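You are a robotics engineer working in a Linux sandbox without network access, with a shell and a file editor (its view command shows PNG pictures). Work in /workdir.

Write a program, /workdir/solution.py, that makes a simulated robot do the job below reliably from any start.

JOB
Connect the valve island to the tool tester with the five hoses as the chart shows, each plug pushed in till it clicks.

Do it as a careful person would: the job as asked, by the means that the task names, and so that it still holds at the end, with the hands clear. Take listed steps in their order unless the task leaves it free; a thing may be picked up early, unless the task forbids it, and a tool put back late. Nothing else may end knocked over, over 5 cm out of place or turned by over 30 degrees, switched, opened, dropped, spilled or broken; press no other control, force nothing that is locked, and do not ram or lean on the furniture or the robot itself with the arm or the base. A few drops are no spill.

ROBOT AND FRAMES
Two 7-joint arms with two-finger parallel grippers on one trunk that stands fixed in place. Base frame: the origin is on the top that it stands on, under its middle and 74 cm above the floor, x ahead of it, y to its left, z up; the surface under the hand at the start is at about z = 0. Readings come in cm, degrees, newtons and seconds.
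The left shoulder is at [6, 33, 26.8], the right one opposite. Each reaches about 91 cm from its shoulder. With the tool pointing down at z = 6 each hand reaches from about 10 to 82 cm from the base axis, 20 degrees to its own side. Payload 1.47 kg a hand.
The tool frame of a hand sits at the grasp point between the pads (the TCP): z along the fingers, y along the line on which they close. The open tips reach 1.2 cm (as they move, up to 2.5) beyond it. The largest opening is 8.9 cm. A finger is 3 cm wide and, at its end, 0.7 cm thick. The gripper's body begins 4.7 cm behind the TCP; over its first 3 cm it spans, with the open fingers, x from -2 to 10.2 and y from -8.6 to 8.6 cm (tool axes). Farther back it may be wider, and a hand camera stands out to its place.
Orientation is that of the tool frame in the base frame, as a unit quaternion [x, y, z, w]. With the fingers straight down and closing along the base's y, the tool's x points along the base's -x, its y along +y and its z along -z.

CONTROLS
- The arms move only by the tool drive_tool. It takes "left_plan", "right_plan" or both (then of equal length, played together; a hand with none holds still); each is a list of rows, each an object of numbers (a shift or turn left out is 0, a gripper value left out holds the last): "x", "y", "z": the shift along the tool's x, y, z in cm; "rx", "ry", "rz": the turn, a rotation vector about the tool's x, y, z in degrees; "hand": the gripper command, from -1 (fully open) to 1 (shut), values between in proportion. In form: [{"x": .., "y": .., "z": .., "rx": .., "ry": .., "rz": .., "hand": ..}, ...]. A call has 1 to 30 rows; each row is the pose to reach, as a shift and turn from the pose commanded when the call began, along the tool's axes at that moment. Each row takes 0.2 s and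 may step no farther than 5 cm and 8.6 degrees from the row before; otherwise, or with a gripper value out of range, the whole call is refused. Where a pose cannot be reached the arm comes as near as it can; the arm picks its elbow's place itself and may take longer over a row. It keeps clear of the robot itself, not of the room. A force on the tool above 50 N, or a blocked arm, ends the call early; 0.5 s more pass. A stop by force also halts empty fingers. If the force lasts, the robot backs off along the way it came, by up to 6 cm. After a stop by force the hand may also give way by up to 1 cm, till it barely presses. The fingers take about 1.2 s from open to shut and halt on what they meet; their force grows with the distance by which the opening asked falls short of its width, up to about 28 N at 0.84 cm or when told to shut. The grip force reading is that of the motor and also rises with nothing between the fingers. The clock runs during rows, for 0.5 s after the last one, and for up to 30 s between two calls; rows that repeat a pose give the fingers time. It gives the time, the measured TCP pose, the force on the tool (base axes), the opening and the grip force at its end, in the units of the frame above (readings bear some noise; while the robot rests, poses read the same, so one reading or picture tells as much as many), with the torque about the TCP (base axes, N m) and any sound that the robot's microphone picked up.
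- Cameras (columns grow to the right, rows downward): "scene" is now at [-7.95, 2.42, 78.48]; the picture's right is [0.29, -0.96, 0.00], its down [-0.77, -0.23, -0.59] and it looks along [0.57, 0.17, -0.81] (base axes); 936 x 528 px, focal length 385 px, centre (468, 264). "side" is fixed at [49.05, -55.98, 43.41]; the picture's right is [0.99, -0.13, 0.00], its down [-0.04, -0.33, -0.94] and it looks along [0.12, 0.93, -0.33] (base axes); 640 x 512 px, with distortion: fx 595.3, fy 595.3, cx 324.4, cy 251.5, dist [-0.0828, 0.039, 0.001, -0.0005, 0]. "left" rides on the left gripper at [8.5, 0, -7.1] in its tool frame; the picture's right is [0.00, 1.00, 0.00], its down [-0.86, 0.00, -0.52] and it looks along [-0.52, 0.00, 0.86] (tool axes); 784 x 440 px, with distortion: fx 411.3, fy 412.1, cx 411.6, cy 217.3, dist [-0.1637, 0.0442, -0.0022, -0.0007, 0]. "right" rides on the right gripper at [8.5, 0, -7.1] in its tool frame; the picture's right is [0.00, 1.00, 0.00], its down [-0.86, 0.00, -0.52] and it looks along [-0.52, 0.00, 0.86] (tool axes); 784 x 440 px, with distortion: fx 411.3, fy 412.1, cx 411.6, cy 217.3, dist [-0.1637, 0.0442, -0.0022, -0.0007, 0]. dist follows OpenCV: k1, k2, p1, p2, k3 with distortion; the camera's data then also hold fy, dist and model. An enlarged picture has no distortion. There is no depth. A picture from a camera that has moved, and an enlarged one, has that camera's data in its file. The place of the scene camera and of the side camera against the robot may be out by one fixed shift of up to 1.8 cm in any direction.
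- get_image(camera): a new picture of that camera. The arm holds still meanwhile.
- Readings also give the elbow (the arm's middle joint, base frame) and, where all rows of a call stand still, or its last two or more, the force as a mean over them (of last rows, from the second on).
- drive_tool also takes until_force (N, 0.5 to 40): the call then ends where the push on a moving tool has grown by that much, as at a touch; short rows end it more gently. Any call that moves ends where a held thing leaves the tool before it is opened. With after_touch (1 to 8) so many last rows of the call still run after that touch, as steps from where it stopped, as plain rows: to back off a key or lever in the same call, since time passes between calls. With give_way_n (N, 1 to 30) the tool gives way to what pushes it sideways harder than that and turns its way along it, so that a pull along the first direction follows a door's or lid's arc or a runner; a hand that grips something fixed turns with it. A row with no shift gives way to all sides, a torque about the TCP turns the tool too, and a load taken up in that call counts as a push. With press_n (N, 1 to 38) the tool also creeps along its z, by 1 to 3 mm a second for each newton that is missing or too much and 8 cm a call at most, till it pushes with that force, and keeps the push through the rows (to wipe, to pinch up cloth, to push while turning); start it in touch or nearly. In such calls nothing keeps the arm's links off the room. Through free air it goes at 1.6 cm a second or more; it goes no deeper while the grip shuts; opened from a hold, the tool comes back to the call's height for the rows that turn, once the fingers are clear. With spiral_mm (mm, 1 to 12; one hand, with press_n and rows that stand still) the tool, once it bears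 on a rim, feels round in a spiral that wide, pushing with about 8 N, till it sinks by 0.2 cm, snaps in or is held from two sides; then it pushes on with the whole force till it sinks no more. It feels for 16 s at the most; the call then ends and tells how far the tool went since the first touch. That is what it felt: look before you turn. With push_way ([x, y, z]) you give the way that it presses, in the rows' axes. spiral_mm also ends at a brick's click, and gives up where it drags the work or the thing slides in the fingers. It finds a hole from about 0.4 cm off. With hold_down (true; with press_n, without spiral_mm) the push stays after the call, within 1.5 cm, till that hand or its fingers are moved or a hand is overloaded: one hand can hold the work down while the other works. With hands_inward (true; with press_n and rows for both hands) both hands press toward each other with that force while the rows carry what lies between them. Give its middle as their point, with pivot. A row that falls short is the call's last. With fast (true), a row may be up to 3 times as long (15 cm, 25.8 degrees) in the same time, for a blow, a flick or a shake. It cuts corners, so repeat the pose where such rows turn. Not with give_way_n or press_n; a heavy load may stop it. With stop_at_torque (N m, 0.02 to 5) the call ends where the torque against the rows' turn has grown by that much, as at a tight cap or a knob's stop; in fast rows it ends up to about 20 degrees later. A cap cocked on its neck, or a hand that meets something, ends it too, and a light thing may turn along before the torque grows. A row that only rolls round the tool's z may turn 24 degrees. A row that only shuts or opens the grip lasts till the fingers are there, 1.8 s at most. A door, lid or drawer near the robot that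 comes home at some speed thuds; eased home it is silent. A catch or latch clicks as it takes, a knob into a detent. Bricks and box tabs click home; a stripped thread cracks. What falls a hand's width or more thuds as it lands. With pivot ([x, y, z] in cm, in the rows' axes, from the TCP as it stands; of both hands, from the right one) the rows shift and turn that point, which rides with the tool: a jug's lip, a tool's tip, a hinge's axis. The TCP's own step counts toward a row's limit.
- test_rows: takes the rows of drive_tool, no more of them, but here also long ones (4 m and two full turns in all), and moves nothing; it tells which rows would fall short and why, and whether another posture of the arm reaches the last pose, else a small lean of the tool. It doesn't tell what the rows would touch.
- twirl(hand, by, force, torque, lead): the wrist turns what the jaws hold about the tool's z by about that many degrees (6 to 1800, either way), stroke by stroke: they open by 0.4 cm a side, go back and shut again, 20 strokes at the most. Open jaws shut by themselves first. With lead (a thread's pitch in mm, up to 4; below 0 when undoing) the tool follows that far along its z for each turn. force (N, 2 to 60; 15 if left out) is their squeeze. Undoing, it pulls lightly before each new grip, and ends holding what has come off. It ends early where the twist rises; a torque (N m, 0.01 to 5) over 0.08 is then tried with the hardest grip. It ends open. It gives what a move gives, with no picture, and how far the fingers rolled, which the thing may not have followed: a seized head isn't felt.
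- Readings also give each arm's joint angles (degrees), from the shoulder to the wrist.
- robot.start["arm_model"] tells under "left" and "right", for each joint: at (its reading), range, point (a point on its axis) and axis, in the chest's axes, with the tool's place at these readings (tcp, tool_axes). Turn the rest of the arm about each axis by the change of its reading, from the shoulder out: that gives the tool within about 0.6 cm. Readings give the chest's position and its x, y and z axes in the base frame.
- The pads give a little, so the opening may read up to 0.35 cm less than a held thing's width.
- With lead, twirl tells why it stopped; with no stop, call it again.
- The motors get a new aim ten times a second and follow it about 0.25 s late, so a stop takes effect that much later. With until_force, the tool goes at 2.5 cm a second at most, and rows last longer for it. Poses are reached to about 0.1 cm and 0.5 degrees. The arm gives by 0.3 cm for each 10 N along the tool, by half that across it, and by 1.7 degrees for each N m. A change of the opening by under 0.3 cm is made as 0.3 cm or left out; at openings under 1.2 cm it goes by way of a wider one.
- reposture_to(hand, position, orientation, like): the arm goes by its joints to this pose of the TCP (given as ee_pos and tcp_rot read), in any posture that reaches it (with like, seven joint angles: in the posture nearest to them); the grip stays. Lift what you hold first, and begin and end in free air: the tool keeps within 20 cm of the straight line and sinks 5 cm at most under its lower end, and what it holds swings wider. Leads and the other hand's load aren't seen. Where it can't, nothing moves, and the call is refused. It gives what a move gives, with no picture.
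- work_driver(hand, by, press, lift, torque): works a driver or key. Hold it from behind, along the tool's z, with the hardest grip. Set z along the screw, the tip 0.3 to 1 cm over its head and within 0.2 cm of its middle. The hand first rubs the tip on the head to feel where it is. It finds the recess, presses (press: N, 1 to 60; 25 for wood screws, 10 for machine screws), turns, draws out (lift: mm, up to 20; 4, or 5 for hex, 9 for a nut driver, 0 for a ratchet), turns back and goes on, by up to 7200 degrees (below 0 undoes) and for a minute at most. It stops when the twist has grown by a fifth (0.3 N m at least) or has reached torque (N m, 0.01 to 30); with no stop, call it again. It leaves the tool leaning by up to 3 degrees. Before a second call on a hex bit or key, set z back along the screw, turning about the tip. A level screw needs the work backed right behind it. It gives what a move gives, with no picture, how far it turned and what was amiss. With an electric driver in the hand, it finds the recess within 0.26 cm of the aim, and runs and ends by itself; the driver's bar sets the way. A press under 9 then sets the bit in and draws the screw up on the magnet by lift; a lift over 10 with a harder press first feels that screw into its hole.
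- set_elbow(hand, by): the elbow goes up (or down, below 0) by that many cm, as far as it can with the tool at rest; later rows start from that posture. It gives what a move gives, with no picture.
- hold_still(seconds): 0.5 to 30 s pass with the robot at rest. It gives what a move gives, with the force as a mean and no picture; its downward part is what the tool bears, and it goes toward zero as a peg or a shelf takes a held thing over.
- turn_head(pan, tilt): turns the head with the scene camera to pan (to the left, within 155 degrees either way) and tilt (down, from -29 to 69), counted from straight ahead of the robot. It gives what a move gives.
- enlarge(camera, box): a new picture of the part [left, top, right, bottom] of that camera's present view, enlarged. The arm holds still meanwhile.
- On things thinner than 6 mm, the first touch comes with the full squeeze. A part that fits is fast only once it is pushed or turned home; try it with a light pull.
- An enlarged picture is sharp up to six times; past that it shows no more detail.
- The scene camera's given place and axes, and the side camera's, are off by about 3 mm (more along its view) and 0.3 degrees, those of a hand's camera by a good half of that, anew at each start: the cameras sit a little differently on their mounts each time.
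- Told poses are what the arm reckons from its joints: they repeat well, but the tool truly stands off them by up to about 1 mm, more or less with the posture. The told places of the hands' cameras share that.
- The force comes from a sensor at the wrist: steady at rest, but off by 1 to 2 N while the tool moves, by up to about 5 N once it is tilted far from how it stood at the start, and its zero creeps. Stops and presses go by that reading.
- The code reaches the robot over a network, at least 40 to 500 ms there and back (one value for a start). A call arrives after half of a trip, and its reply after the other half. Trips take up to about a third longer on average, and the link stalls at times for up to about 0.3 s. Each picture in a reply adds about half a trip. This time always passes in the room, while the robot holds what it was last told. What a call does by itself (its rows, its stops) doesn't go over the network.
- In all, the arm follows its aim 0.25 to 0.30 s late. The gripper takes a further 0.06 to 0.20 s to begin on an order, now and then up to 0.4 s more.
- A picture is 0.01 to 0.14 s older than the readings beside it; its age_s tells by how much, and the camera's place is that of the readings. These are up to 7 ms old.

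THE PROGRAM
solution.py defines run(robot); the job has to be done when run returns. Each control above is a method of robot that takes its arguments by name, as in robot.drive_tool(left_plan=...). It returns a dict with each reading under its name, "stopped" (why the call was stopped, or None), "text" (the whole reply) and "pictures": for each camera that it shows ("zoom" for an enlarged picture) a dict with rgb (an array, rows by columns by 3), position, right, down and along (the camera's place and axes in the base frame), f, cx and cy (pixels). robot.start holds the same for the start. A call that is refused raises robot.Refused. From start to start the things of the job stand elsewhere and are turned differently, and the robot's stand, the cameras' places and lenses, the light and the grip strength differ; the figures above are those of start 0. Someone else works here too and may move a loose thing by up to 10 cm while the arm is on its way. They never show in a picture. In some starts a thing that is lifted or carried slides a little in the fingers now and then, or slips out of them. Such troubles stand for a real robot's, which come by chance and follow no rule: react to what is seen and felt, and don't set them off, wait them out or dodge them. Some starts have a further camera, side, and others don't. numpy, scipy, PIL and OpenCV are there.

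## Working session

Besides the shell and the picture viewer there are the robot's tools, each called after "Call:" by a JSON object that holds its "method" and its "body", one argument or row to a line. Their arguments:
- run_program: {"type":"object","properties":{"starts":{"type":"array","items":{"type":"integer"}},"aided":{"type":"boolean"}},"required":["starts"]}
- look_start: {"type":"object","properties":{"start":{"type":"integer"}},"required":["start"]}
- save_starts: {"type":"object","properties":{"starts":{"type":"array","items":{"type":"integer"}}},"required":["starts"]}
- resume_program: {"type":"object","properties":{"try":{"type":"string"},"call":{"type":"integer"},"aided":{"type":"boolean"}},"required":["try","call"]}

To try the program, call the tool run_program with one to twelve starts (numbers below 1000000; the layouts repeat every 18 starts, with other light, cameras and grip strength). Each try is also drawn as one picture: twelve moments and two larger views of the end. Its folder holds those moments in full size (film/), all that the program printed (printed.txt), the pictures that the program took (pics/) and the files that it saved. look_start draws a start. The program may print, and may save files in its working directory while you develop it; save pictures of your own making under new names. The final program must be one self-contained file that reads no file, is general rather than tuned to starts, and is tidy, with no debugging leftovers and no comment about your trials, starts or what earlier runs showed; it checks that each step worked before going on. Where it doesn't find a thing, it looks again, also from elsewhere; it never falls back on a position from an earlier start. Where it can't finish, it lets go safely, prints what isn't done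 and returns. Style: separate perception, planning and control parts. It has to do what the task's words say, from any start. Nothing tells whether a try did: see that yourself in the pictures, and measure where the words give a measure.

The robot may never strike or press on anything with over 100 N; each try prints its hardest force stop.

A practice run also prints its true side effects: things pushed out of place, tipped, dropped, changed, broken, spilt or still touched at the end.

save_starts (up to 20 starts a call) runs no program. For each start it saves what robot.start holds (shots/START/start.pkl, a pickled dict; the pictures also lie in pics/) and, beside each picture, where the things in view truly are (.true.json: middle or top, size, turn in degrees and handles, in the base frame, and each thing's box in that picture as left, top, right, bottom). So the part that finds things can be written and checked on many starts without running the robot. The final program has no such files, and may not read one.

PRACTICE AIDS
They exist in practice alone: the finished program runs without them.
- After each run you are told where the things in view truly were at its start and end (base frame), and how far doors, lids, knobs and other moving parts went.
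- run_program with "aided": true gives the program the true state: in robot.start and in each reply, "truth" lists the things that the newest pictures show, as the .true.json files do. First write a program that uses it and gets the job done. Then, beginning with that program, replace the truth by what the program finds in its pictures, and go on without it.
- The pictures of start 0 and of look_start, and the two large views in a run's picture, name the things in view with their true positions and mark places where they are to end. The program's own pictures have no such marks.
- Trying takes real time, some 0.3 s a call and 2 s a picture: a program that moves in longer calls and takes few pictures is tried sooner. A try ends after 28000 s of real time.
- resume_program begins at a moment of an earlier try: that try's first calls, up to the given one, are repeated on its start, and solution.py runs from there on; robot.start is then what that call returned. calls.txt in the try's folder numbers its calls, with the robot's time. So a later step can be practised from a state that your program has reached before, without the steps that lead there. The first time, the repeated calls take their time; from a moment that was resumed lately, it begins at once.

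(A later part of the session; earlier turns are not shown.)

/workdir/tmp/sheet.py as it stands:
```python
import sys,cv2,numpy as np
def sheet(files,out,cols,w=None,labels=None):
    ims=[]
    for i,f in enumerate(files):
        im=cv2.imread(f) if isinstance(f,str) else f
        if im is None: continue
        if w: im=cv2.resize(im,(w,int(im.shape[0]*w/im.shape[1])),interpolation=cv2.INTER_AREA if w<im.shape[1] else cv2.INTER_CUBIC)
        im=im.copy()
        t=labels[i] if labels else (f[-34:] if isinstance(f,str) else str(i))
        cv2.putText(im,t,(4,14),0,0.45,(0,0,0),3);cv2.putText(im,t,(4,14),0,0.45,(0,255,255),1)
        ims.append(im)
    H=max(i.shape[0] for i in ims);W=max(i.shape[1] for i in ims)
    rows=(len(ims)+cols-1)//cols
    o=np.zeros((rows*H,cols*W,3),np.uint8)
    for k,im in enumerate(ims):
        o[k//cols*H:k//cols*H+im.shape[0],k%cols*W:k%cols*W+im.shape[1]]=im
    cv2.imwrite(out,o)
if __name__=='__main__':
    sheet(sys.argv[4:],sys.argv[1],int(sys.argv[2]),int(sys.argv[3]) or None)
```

View /workdir/tmp/a.jpg

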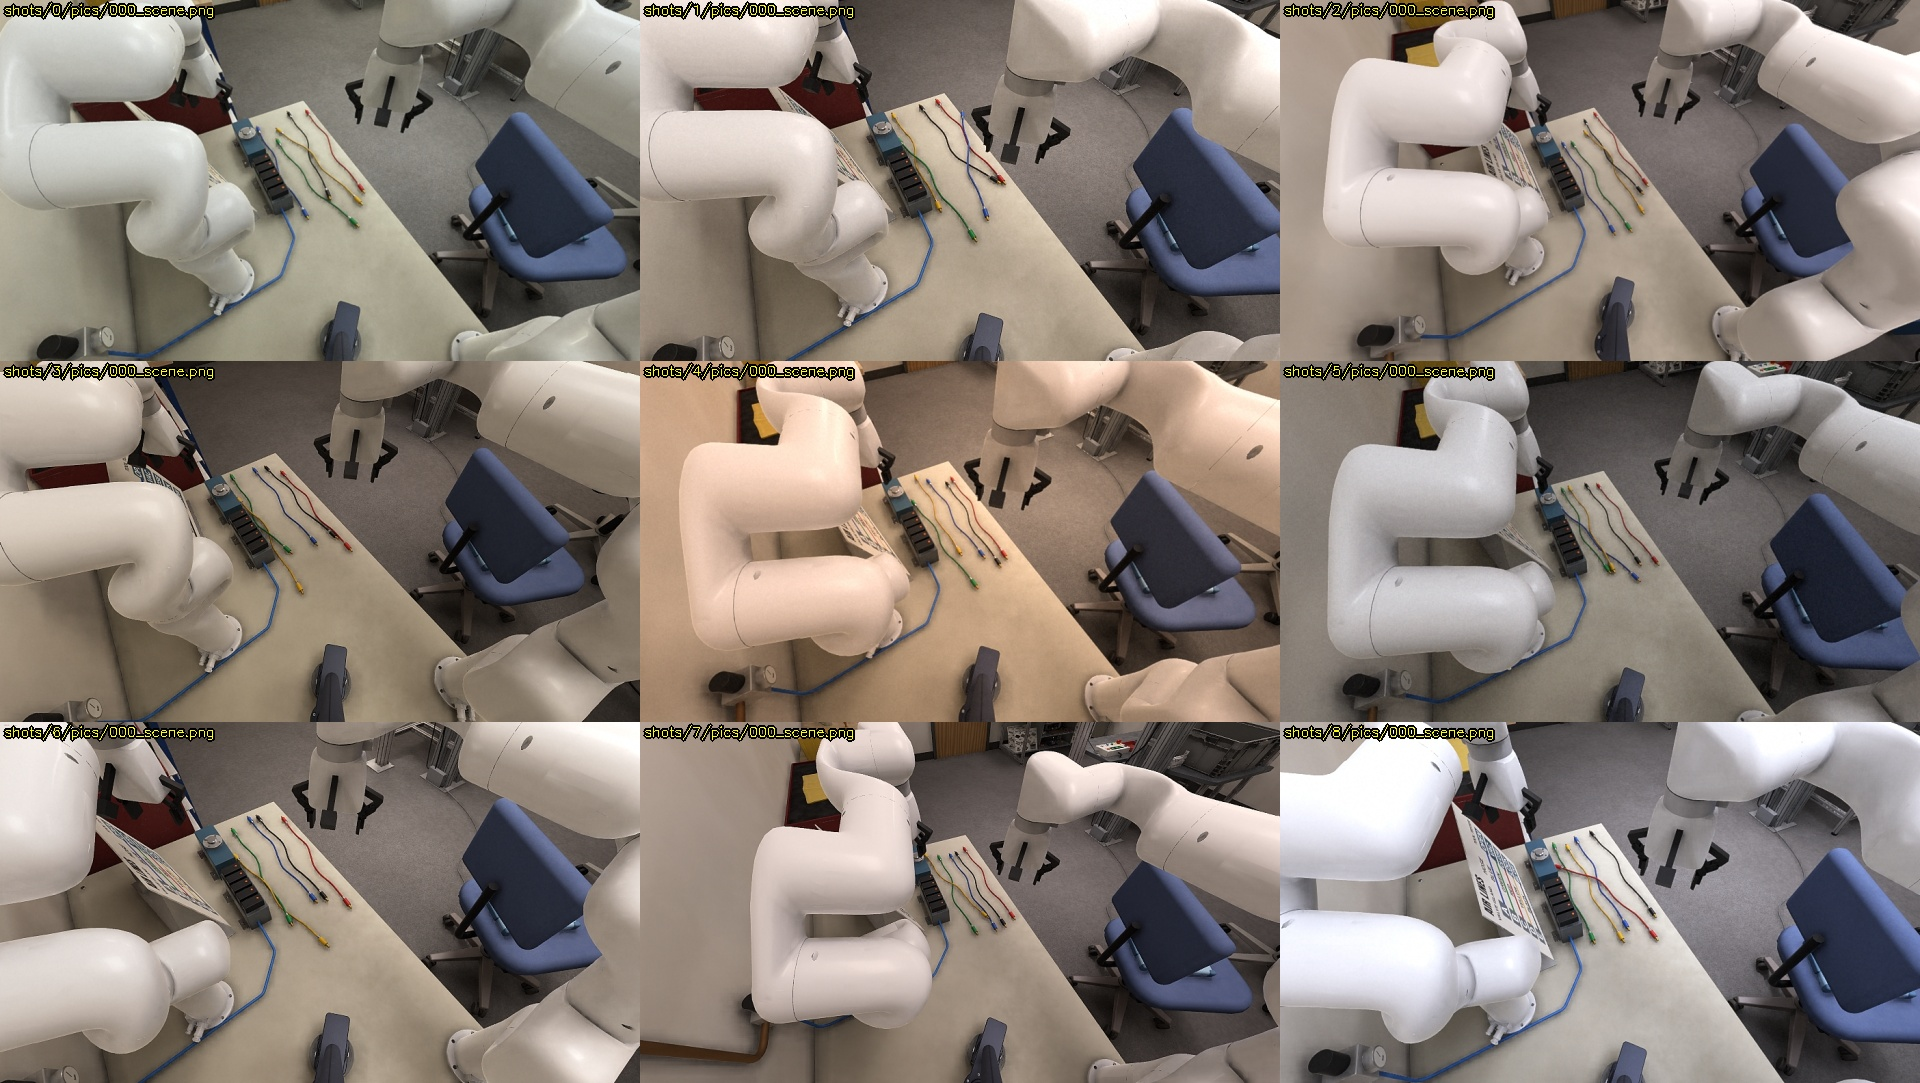

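View /workdir/tmp/b.jpg

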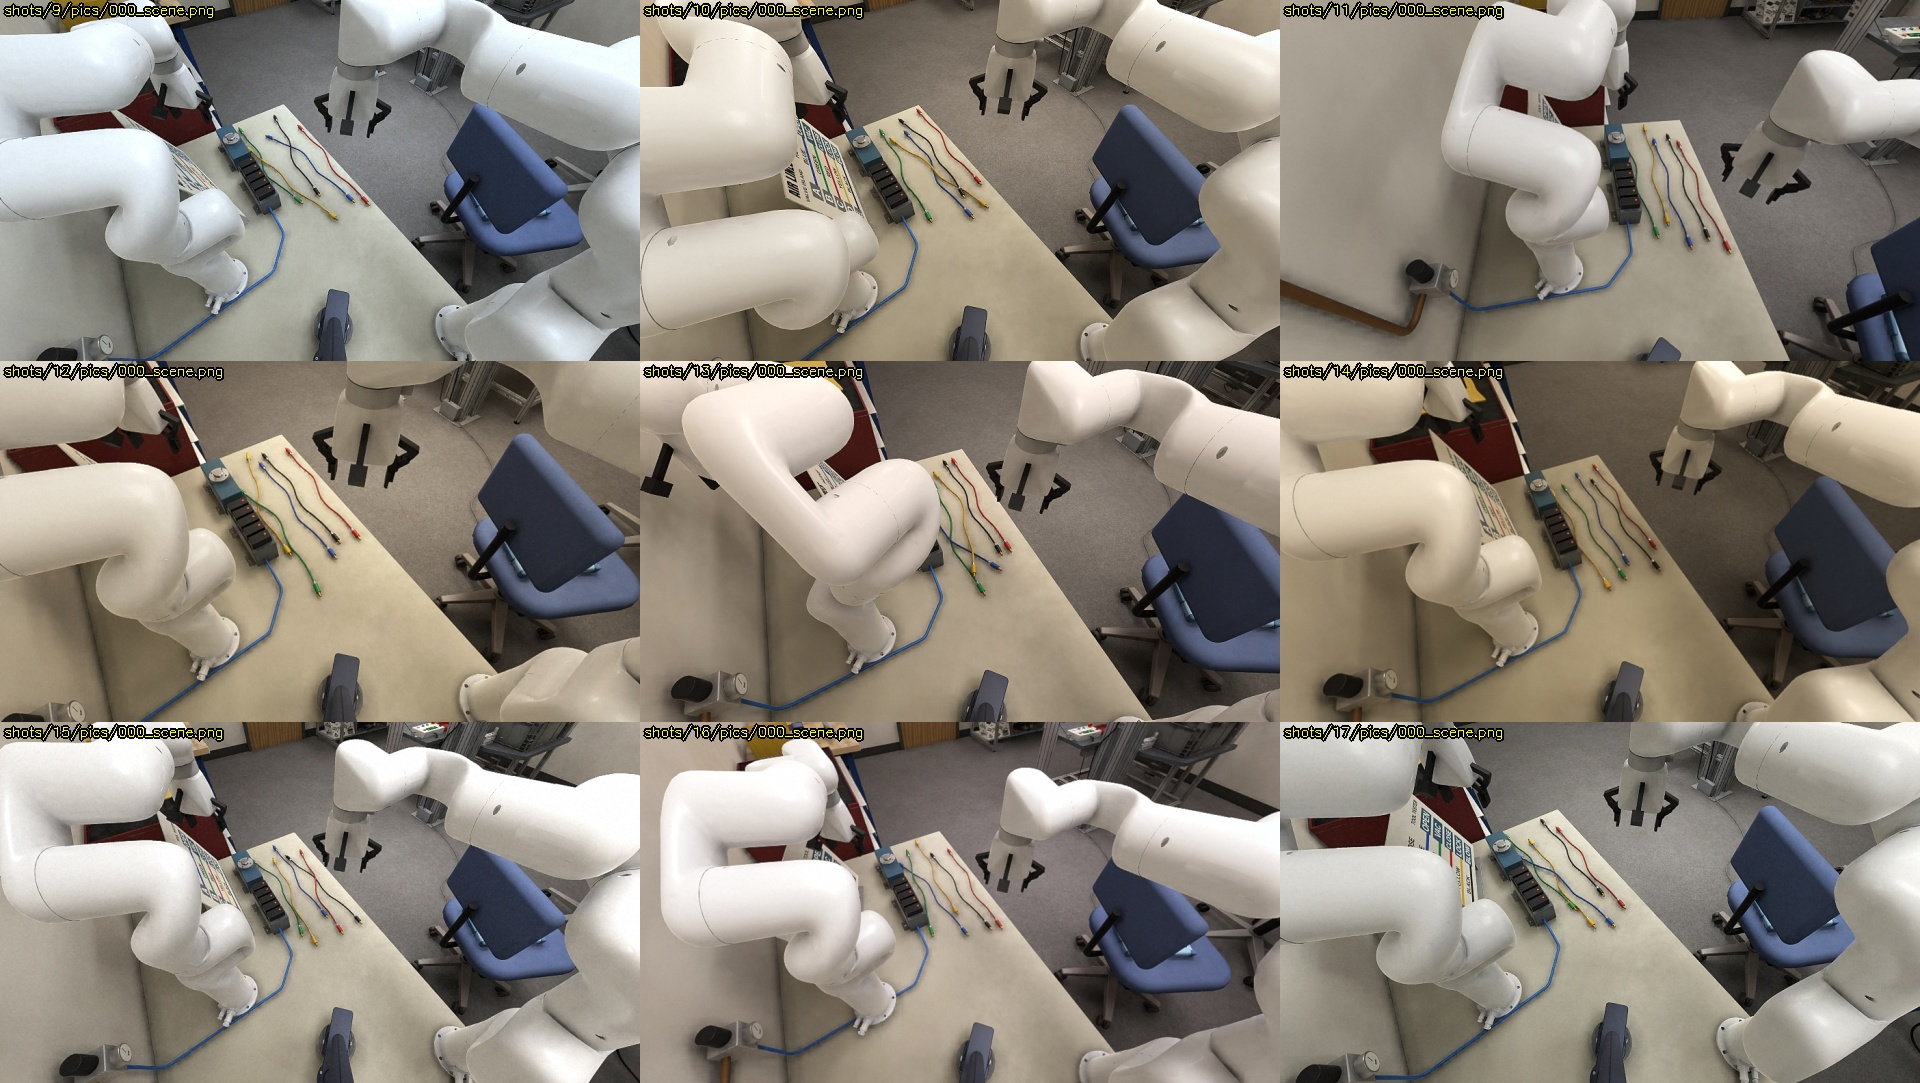

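View /workdir/tmp/c.jpg

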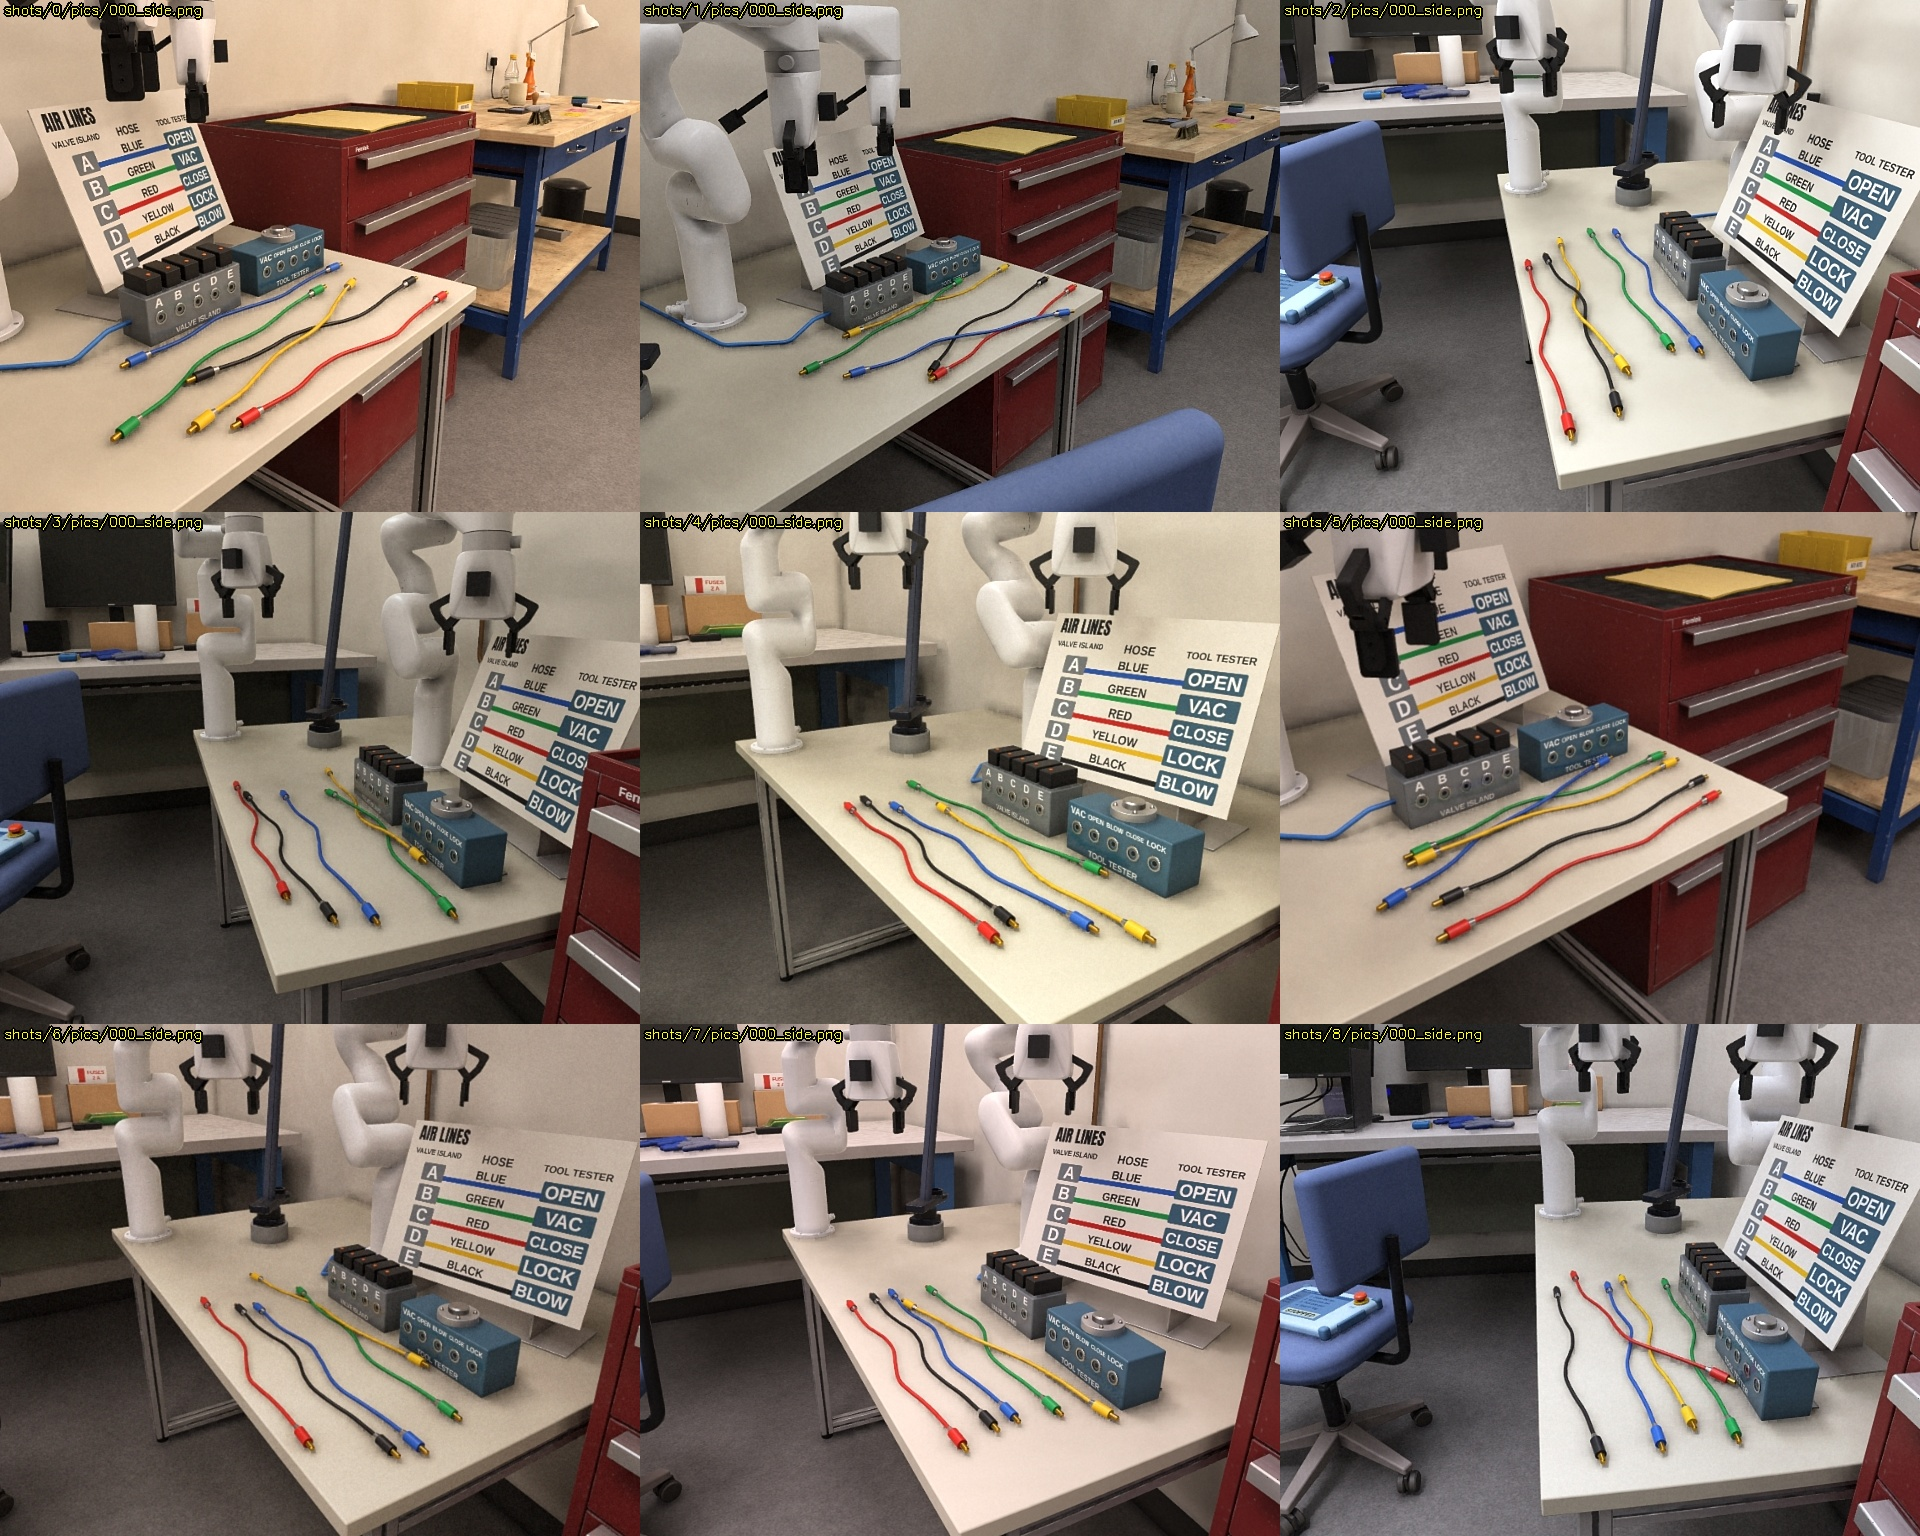

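```bash
cd /workdir; python3 tmp/sheet.py tmp/c.jpg 3 640 shots/{9,10,11,12,13,14,15,16,17}/pics/000_side.png; python3 - <<'E'
import json,pickle,glob
for s in range(18):
    st=pickle.load(open(f'shots/{s}/start.pkl','rb'))
    th={}
    for f in glob.glob(f'shots/{s}/pics/*.true.json'):
        for t in json.load(open(f))['things']:
            th[(t['name'],tuple(t['centre']))]=t
    print(s,list(st['pictures']),'L',st['left_ee_pos'],st['left_tcp_rot'],'R',st['right_ee_pos'],st['right_tcp_rot'],st['chest position'],st['head pan, tilt'],[round(st['pictures'][c]['f']) for c in ('scene','left','right')],st['pictures']['left']['rgb'].shape,st['pictures']['scene']['rgb'].shape,st['pictures']['scene']['position'])
    print('   ',[(k[0].split()[0],k[1],t.get('yaw'),t.get('tilt')) for k,t in sorted(th.items()) if not k[0].endswith('hose')])
E
```

```text
0 ['scene', 'right', 'left', 'side'] L [41.15, 49.1, 31.32] [0.001, 1.0, 0.0, 0.0] R [39.1, 2.88, 39.11] [0.0, 1.0, 0.0, 0.0] [-0.02, -0.0, 26.8] [16.7, 53.7] [385, 411, 411] (440, 784, 3) (528, 936, 3) [-7.95  2.42 78.48]
    [('air', (30.6, 54.4, 16.8), 62.0, 0), ('black', (41.9, 14.6, 0.7), -55.0, 90), ('black', (77.8, 42.6, 0.7), -47.0, 90), ('blue', (32.3, 19.8, 0.7), 134.0, 90), ('blue', (65.0, 51.7, 0.7), 130.0, 90), ('green', (33.9, 3.7, 0.7), 148.0, 90), ('green', (60.5, 40.8, 0.7), 135.0, 90), ('red', (47.7, 4.1, 0.7), 133.0, 90), ('red', (81.3, 35.1, 0.7), 133.0, 90), ('yellow', (42.5, 4.1, 0.7), 143.0, 90), ('yellow', (66.7, 42.8, 0.7), 151.0, 90)]
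1 ['scene', 'right', 'left', 'side'] L [42.11, 48.16, 32.31] [-0.001, 1.0, -0.001, 0.0] R [31.77, 4.07, 36.52] [0.0, 1.0, 0.0, 0.0] [-0.01, 0.01, 26.81] [17.6, 53.6] [425, 411, 411] (440, 784, 3) (528, 936, 3) [-7.97  2.54 78.49]
    [('air', (33.6, 53.9, 16.8), 56.0, 0), ('black', (50.5, 8.7, 0.7), 158.0, 90), ('black', (77.0, 45.3, 0.7), 138.0, 90), ('blue', (37.1, 8.2, 0.7), -60.0, 90), ('blue', (78.1, 28.4, 0.7), -47.0, 86), ('green', (29.0, 10.2, 0.7), 136.0, 90), ('green', (57.2, 46.2, 0.8), 130.0, 87), ('red', (51.3, 6.6, 0.7), 137.0, 90), ('red', (82.3, 40.1, 0.7), 135.0, 90), ('yellow', (35.3, 22.9, 0.7), -49.0, 90), ('yellow', (68.9, 53.8, 0.7), -42.0, 90)]
2 ['scene', 'right', 'left', 'side'] L [37.54, 39.89, 31.36] [0.0, 1.0, 0.0, 0.0] R [46.19, 2.79, 35.27] [-0.001, 1.0, 0.0, 0.0] [0.01, 0.0, 26.81] [18.0, 55.2] [338, 411, 411] (440, 784, 3) (528, 936, 3) [-8.18  2.55 78.27]
    [('air', (31.6, 49.0, 16.8), 45.0, 0), ('black', (43.2, 2.7, 0.7), -40.0, 90), ('black', (73.6, 36.7, 0.7), -49.0, 90), ('blue', (24.0, 8.3, 0.7), 135.0, 90), ('blue', (56.1, 40.8, 0.7), 135.0, 90), ('green', (26.8, 3.1, 0.7), -43.0, 90), ('green', (57.7, 36.7, 0.7), 137.0, 90), ('red', (47.7, 1.5, 0.7), 135.0, 90), ('red', (80.1, 33.7, 0.7), 135.0, 90), ('yellow', (35.2, 0.4, 0.7), 132.0, 90), ('yellow', (66.1, 33.5, 0.7), 134.0, 88)]
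3 ['scene', 'right', 'left', 'side'] L [40.75, 49.44, 31.58] [0.0, 1.0, 0.0, 0.0] R [39.08, 2.42, 37.37] [0.0, 1.0, 0.0, 0.0] [0.01, 0.0, 26.8] [10.4, 55.9] [376, 411, 411] (440, 784, 3) (528, 936, 3) [-8.02  1.46 78.15]
    [('air', (35.1, 58.2, 16.8), 41.0, 0), ('black', (47.2, 6.3, 0.7), 140.0, 90), ('black', (77.6, 40.4, 0.7), 139.0, 90), ('blue', (43.2, 12.8, 0.7), 135.0, 90), ('blue', (75.4, 45.2, 0.7), 135.0, 90), ('green', (38.0, 21.0, 0.8), 166.0, 86), ('green', (69.6, 53.5, 0.7), 131.0, 90), ('red', (43.0, 0.5, 0.7), 133.0, 90), ('red', (75.7, 32.5, 0.7), 135.0, 90), ('yellow', (24.8, 13.8, 0.7), -51.0, 90), ('yellow', (57.3, 45.8, 0.8), -15.0, 86)]
4 ['scene', 'right', 'left', 'side'] L [34.06, 40.66, 35.32] [0.0, 1.0, 0.0, 0.0] R [31.53, 5.64, 39.26] [0.0, 1.0, 0.001, 0.0] [-0.0, -0.01, 26.82] [17.2, 54.5] [363, 411, 411] (440, 784, 3) (528, 936, 3) [-8.06  2.46 78.36]
    [('air', (30.2, 50.3, 16.8), 54.0, 0), ('black', (39.0, 3.8, 0.7), -47.0, 90), ('black', (72.7, 34.6, 0.7), 132.0, 90), ('blue', (40.7, 10.3, 0.7), 137.0, 90), ('blue', (71.9, 43.6, 0.7), 137.0, 90), ('green', (28.4, 9.7, 0.7), -40.0, 90), ('green', (57.6, 44.9, 0.7), 140.0, 90), ('red', (42.9, 2.3, 0.7), 133.0, 90), ('red', (76.4, 33.4, 0.7), 133.0, 90), ('yellow', (39.5, 18.6, 0.7), -47.0, 90), ('yellow', (72.7, 49.9, 0.7), -47.0, 90)]
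5 ['scene', 'right', 'left', 'side'] L [34.37, 40.38, 34.66] [0.0, 1.0, 0.0, 0.0] R [46.27, 1.66, 33.88] [0.0, 1.0, 0.0, 0.0] [0.01, 0.01, 26.81] [21.3, 52.4] [371, 411, 411] (440, 784, 3) (528, 936, 3) [-8.02  3.12 78.66]
    [('air', (31.2, 54.9, 16.8), 63.0, 0), ('black', (44.6, 9.2, 0.7), -43.0, 90), ('black', (75.5, 42.8, 0.7), 137.0, 90), ('blue', (37.9, 8.0, 0.7), 151.0, 90), ('blue', (59.3, 48.5, 0.7), 147.0, 90), ('green', (37.4, 18.4, 0.7), 142.0, 90), ('green', (68.5, 51.5, 0.7), 136.0, 90), ('red', (47.1, 3.4, 0.7), 138.0, 90), ('red', (77.4, 37.6, 0.7), 138.0, 90), ('yellow', (38.5, 16.8, 0.8), 155.0, 86), ('yellow', (70.8, 49.1, 0.7), 138.0, 90)]
6 ['scene', 'right', 'left', 'side'] L [32.19, 42.61, 38.63] [0.0, 1.0, 0.0, 0.0] R [38.55, 6.94, 36.89] [0.0, 1.0, 0.0, 0.0] [0.02, 0.01, 26.8] [10.9, 55.9] [421, 411, 411] (440, 784, 3) (528, 936, 3) [-8.03  1.54 78.15]
    [('air', (32.5, 54.1, 16.8), 58.0, 0), ('black', (45.2, 10.2, 0.7), -46.0, 90), ('black', (77.5, 42.5, 0.7), 135.0, 90), ('blue', (43.7, 13.4, 0.7), 135.0, 90), ('blue', (76.0, 45.7, 0.7), 135.0, 90), ('green', (34.2, 18.9, 0.8), 166.0, 86), ('green', (68.2, 49.5, 0.7), 134.0, 90), ('red', (43.9, 2.4, 0.7), 131.0, 90), ('red', (78.4, 32.4, 0.7), 131.0, 90), ('yellow', (28.9, 7.3, 0.7), 145.0, 90), ('yellow', (55.9, 44.2, 0.7), 142.0, 90)]
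7 ['scene', 'right', 'left', 'side'] L [32.93, 37.57, 37.44] [0.001, 1.0, 0.0, 0.0] R [38.6, 7.02, 33.69] [0.001, 1.0, 0.0, 0.002] [-0.0, 0.01, 26.79] [22.8, 52.1] [334, 411, 411] (440, 784, 3) (528, 936, 3) [-8.06  3.34 78.71]
    [('air', (30.2, 54.0, 16.8), 65.0, 0), ('black', (44.4, 7.9, 0.7), -43.0, 90), ('black', (75.6, 41.3, 0.7), 137.0, 90), ('blue', (41.2, 10.4, 0.7), -47.0, 90), ('blue', (72.9, 43.4, 0.7), 135.0, 90), ('green', (36.8, 17.1, 0.7), 140.0, 90), ('green', (69.6, 48.4, 0.7), -43.0, 90), ('red', (49.2, 5.5, 0.7), 137.0, 90), ('red', (80.5, 38.8, 0.7), 137.0, 90), ('yellow', (45.2, 15.9, 0.8), -35.0, 94), ('yellow', (68.4, 55.3, 0.7), -35.0, 90)]
8 ['scene', 'right', 'left', 'side'] L [34.75, 40.32, 38.69] [0.0, 1.0, 0.0, 0.0] R [31.79, 3.89, 38.68] [-0.001, 1.0, 0.001, -0.002] [-0.01, 0.01, 26.8] [21.7, 52.3] [413, 411, 411] (440, 784, 3) (528, 936, 3) [-8.03  3.18 78.68]
    [('air', (30.7, 46.8, 16.8), 47.0, 0), ('black', (50.4, 6.4, 0.7), 136.0, 90), ('black', (80.6, 40.7, 0.7), 142.0, 90), ('blue', (42.3, 13.0, 0.7), -45.0, 90), ('blue', (74.6, 45.4, 0.7), -45.0, 90), ('green', (33.8, 21.4, 0.7), 131.0, 90), ('green', (67.7, 52.0, 0.7), 132.0, 90), ('red', (42.0, 3.7, 0.7), 141.0, 90), ('red', (57.8, 45.5, 0.8), 154.0, 86), ('yellow', (37.6, 13.2, 0.7), -43.0, 90), ('yellow', (68.9, 46.4, 0.7), -44.0, 90)]
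9 ['scene', 'right', 'left', 'side'] L [41.43, 49.77, 30.21] [-0.001, 1.0, 0.0, 0.0] R [38.94, 4.03, 35.91] [0.0, 1.0, 0.0, 0.0] [-0.01, -0.0, 26.8] [11.9, 53.5] [367, 411, 411] (440, 784, 3) (528, 936, 3) [-7.75  1.73 78.5 ]
    [('air', (30.8, 53.6, 16.8), 58.0, 0), ('black', (41.8, 13.2, 0.7), 133.0, 90), ('black', (78.2, 40.6, 0.7), 125.0, 90), ('blue', (41.5, 0.8, 0.7), -40.0, 90), ('blue', (65.5, 39.0, 0.7), -19.0, 90), ('green', (37.0, 19.1, 0.7), 148.0, 90), ('green', (66.9, 53.0, 0.7), 136.0, 90), ('red', (41.5, -4.7, 0.7), 135.0, 90), ('red', (73.9, 27.5, 0.7), 135.0, 90), ('yellow', (33.2, 5.8, 0.7), -33.0, 90), ('yellow', (56.8, 45.0, 0.8), -14.0, 86)]
10 ['scene', 'right', 'left', 'side'] L [34.43, 41.71, 38.33] [0.0, 1.0, 0.0, 0.0] R [46.21, 1.13, 36.59] [-0.001, 1.0, 0.0, -0.001] [0.01, 0.01, 26.79] [11.2, 53.1] [392, 411, 411] (440, 784, 3) (528, 936, 3) [-7.68  1.65 78.56]
    [('air', (33.4, 50.7, 16.8), 41.0, 0), ('black', (45.0, 10.8, 0.8), 155.0, 87), ('black', (76.4, 43.5, 0.7), 145.0, 90), ('blue', (37.4, 6.9, 0.7), 139.0, 90), ('blue', (69.5, 39.0, 0.7), 140.0, 90), ('green', (33.5, 19.7, 0.7), -49.0, 90), ('green', (68.1, 49.4, 0.7), 131.0, 90), ('red', (51.5, 6.2, 0.7), 134.0, 90), ('red', (84.2, 38.1, 0.7), 134.0, 90), ('yellow', (42.0, 3.0, 0.7), 148.0, 90), ('yellow', (64.4, 42.9, 0.7), 149.0, 90)]
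11 ['scene', 'right', 'left', 'side'] L [40.86, 44.11, 35.57] [0.0, 1.0, 0.0, 0.0] R [39.05, 3.61, 31.42] [-0.002, 1.0, -0.002, 0.001] [-0.0, -0.01, 26.81] [38.9, 50.8] [399, 411, 411] (440, 784, 3) (528, 936, 3) [-9.18  5.5  78.91]
    [('air', (27.4, 54.5, 16.8), 48.0, 0), ('black', (43.4, 5.5, 0.7), -45.0, 90), ('black', (75.5, 38.1, 0.7), 135.0, 90), ('blue', (37.4, 8.5, 0.7), 135.0, 90), ('blue', (69.6, 41.1, 0.7), 135.0, 90), ('green', (34.1, 18.4, 0.7), -41.0, 90), ('green', (64.0, 52.9, 0.7), 139.0, 90), ('red', (43.4, -1.1, 0.7), 137.0, 90), ('red', (74.5, 32.4, 0.7), 137.0, 90), ('yellow', (40.2, 18.0, 0.7), -48.0, 90), ('yellow', (74.0, 48.7, 0.7), -48.0, 90)]
12 ['scene', 'right', 'left', 'side'] L [38.62, 51.13, 32.73] [0.0, 1.0, -0.001, 0.0] R [31.84, 3.86, 39.11] [0.001, 1.0, 0.0, 0.0] [0.01, -0.01, 26.81] [12.0, 56.2] [438, 411, 411] (440, 784, 3) (528, 936, 3) [-8.09  1.68 78.12]
    [('air', (30.1, 57.3, 16.8), 62.0, 0), ('black', (43.4, 8.9, 0.7), -43.0, 90), ('black', (74.7, 42.2, 0.7), 137.0, 90), ('blue', (37.8, 9.0, 0.7), 136.0, 90), ('blue', (69.7, 41.7, 0.7), 136.0, 90), ('green', (25.4, 10.8, 0.7), -56.0, 90), ('green', (55.6, 44.3, 0.8), -9.0, 86), ('red', (46.1, 2.9, 0.7), 133.0, 90), ('red', (79.4, 34.2, 0.7), 133.0, 90), ('yellow', (35.9, 22.3, 0.7), 135.0, 90), ('yellow', (73.0, 48.2, 0.7), 117.0, 90)]
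13 ['scene', 'right', 'left', 'side'] L [15.24, 60.91, 36.53] [0.0, 1.0, 0.0, 0.0] R [38.65, 6.31, 31.1] [0.0, 1.0, 0.0, 0.0] [-0.01, -0.01, 26.8] [21.7, 54.1] [428, 411, 411] (440, 784, 3) (528, 936, 3) [-8.24  3.09 78.41]
    [('air', (33.6, 55.1, 16.8), 56.0, 0), ('black', (45.2, 10.2, 0.7), -46.0, 90), ('black', (77.5, 42.5, 0.7), 135.0, 90), ('blue', (38.8, 9.3, 0.7), -15.0, 90), ('blue', (60.3, 49.0, 0.7), -41.0, 90), ('green', (30.0, 10.9, 0.7), 137.0, 90), ('green', (64.0, 40.9, 0.7), 130.0, 90), ('red', (47.4, 7.8, 0.7), 134.0, 90), ('red', (80.0, 39.8, 0.7), 134.0, 90), ('yellow', (34.9, 14.9, 1.2), 116.0, 90), ('yellow', (69.8, 42.9, 0.7), 146.0, 90)]
14 ['scene', 'right', 'left', 'side'] L [36.47, 55.18, 39.36] [0.0, 1.0, 0.0, 0.0] R [49.1, 2.3, 29.12] [0.0, 1.0, 0.001, 0.0] [0.01, 0.02, 26.78] [20.4, 54.2] [394, 411, 411] (440, 784, 3) (528, 936, 3) [-8.17  2.92 78.41]
    [('air', (31.3, 53.8, 16.8), 50.0, 0), ('black', (41.1, 1.1, 0.7), -41.0, 90), ('black', (71.4, 35.3, 0.7), 139.0, 90), ('blue', (39.7, 11.1, 0.7), 134.0, 90), ('blue', (72.5, 42.9, 0.7), 134.0, 90), ('green', (34.0, 10.5, 0.7), -41.0, 90), ('green', (64.0, 45.0, 0.7), 139.0, 90), ('red', (49.0, 4.3, 0.7), 137.0, 90), ('red', (80.2, 37.7, 0.7), 137.0, 90), ('yellow', (29.0, 13.9, 0.7), -42.0, 90), ('yellow', (59.4, 48.0, 0.7), -42.0, 90)]
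15 ['scene', 'right', 'left', 'side'] L [43.02, 49.78, 35.13] [-0.002, 1.0, 0.001, -0.001] R [38.49, 7.07, 32.87] [0.0, 1.0, 0.0, 0.0] [-0.01, -0.01, 26.8] [13.4, 53.9] [340, 411, 411] (440, 784, 3) (528, 936, 3) [-7.85  1.94 78.44]
    [('air', (37.3, 54.9, 16.8), 45.0, 0), ('black', (42.6, -0.2, 0.7), -42.0, 90), ('black', (69.6, 36.8, 0.7), 145.0, 90), ('blue', (42.3, 13.0, 0.7), 136.0, 90), ('blue', (74.6, 45.4, 0.7), 135.0, 90), ('green', (32.7, 19.9, 0.7), -60.0, 90), ('green', (63.6, 52.4, 0.7), -28.0, 90), ('red', (36.8, 5.9, 0.7), 129.0, 90), ('red', (74.4, 31.7, 0.7), 122.0, 90), ('yellow', (29.9, 14.0, 0.7), -51.0, 90), ('yellow', (65.8, 42.4, 0.7), -55.0, 90)]
16 ['scene', 'right', 'left', 'side'] L [38.79, 51.72, 29.97] [0.0, 1.0, -0.001, 0.0] R [39.01, 3.14, 29.83] [0.0, 1.0, 0.0, 0.0] [-0.01, -0.0, 26.79] [16.8, 51.9] [356, 411, 411] (440, 784, 3) (528, 936, 3) [-7.74  2.5  78.75]
    [('air', (27.0, 57.0, 16.8), 30.0, 0), ('black', (43.0, 6.1, 0.7), -42.0, 90), ('black', (73.6, 40.0, 0.7), 138.0, 90), ('blue', (38.0, 13.8, 0.7), -39.0, 90), ('blue', (63.5, 51.4, 0.7), -27.0, 90), ('green', (34.4, 25.5, 0.7), 125.0, 90), ('green', (71.9, 51.9, 0.8), 120.0, 93), ('red', (44.8, 2.3, 0.7), 132.0, 90), ('red', (78.6, 33.1, 0.7), 132.0, 90), ('yellow', (46.3, 20.0, 0.7), -48.0, 90), ('yellow', (80.2, 50.7, 0.7), -48.0, 90)]
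17 ['scene', 'right', 'left', 'side'] L [40.94, 43.64, 38.01] [0.001, 1.0, -0.001, 0.0] R [46.24, 2.25, 33.16] [0.0, 1.0, 0.0, 0.0] [0.01, -0.01, 26.81] [11.1, 56.1] [384, 411, 411] (440, 784, 3) (528, 936, 3) [-8.05  1.56 78.14]
    [('air', (34.2, 57.8, 16.8), 29.0, 0), ('black', (46.6, 11.6, 0.7), -45.0, 90), ('black', (79.2, 43.7, 0.7), 135.0, 90), ('blue', (35.0, 6.1, 0.7), 141.0, 90), ('blue', (57.1, 45.9, 0.8), 134.0, 86), ('green', (38.8, 20.1, 0.7), -39.0, 90), ('green', (67.2, 55.8, 0.7), -37.0, 90), ('red', (42.8, 3.5, 0.7), 134.0, 90), ('red', (75.5, 35.4, 0.7), 134.0, 90), ('yellow', (33.4, 12.2, 0.7), -42.0, 90), ('yellow', (65.8, 44.3, 0.7), -43.0, 90)]
```

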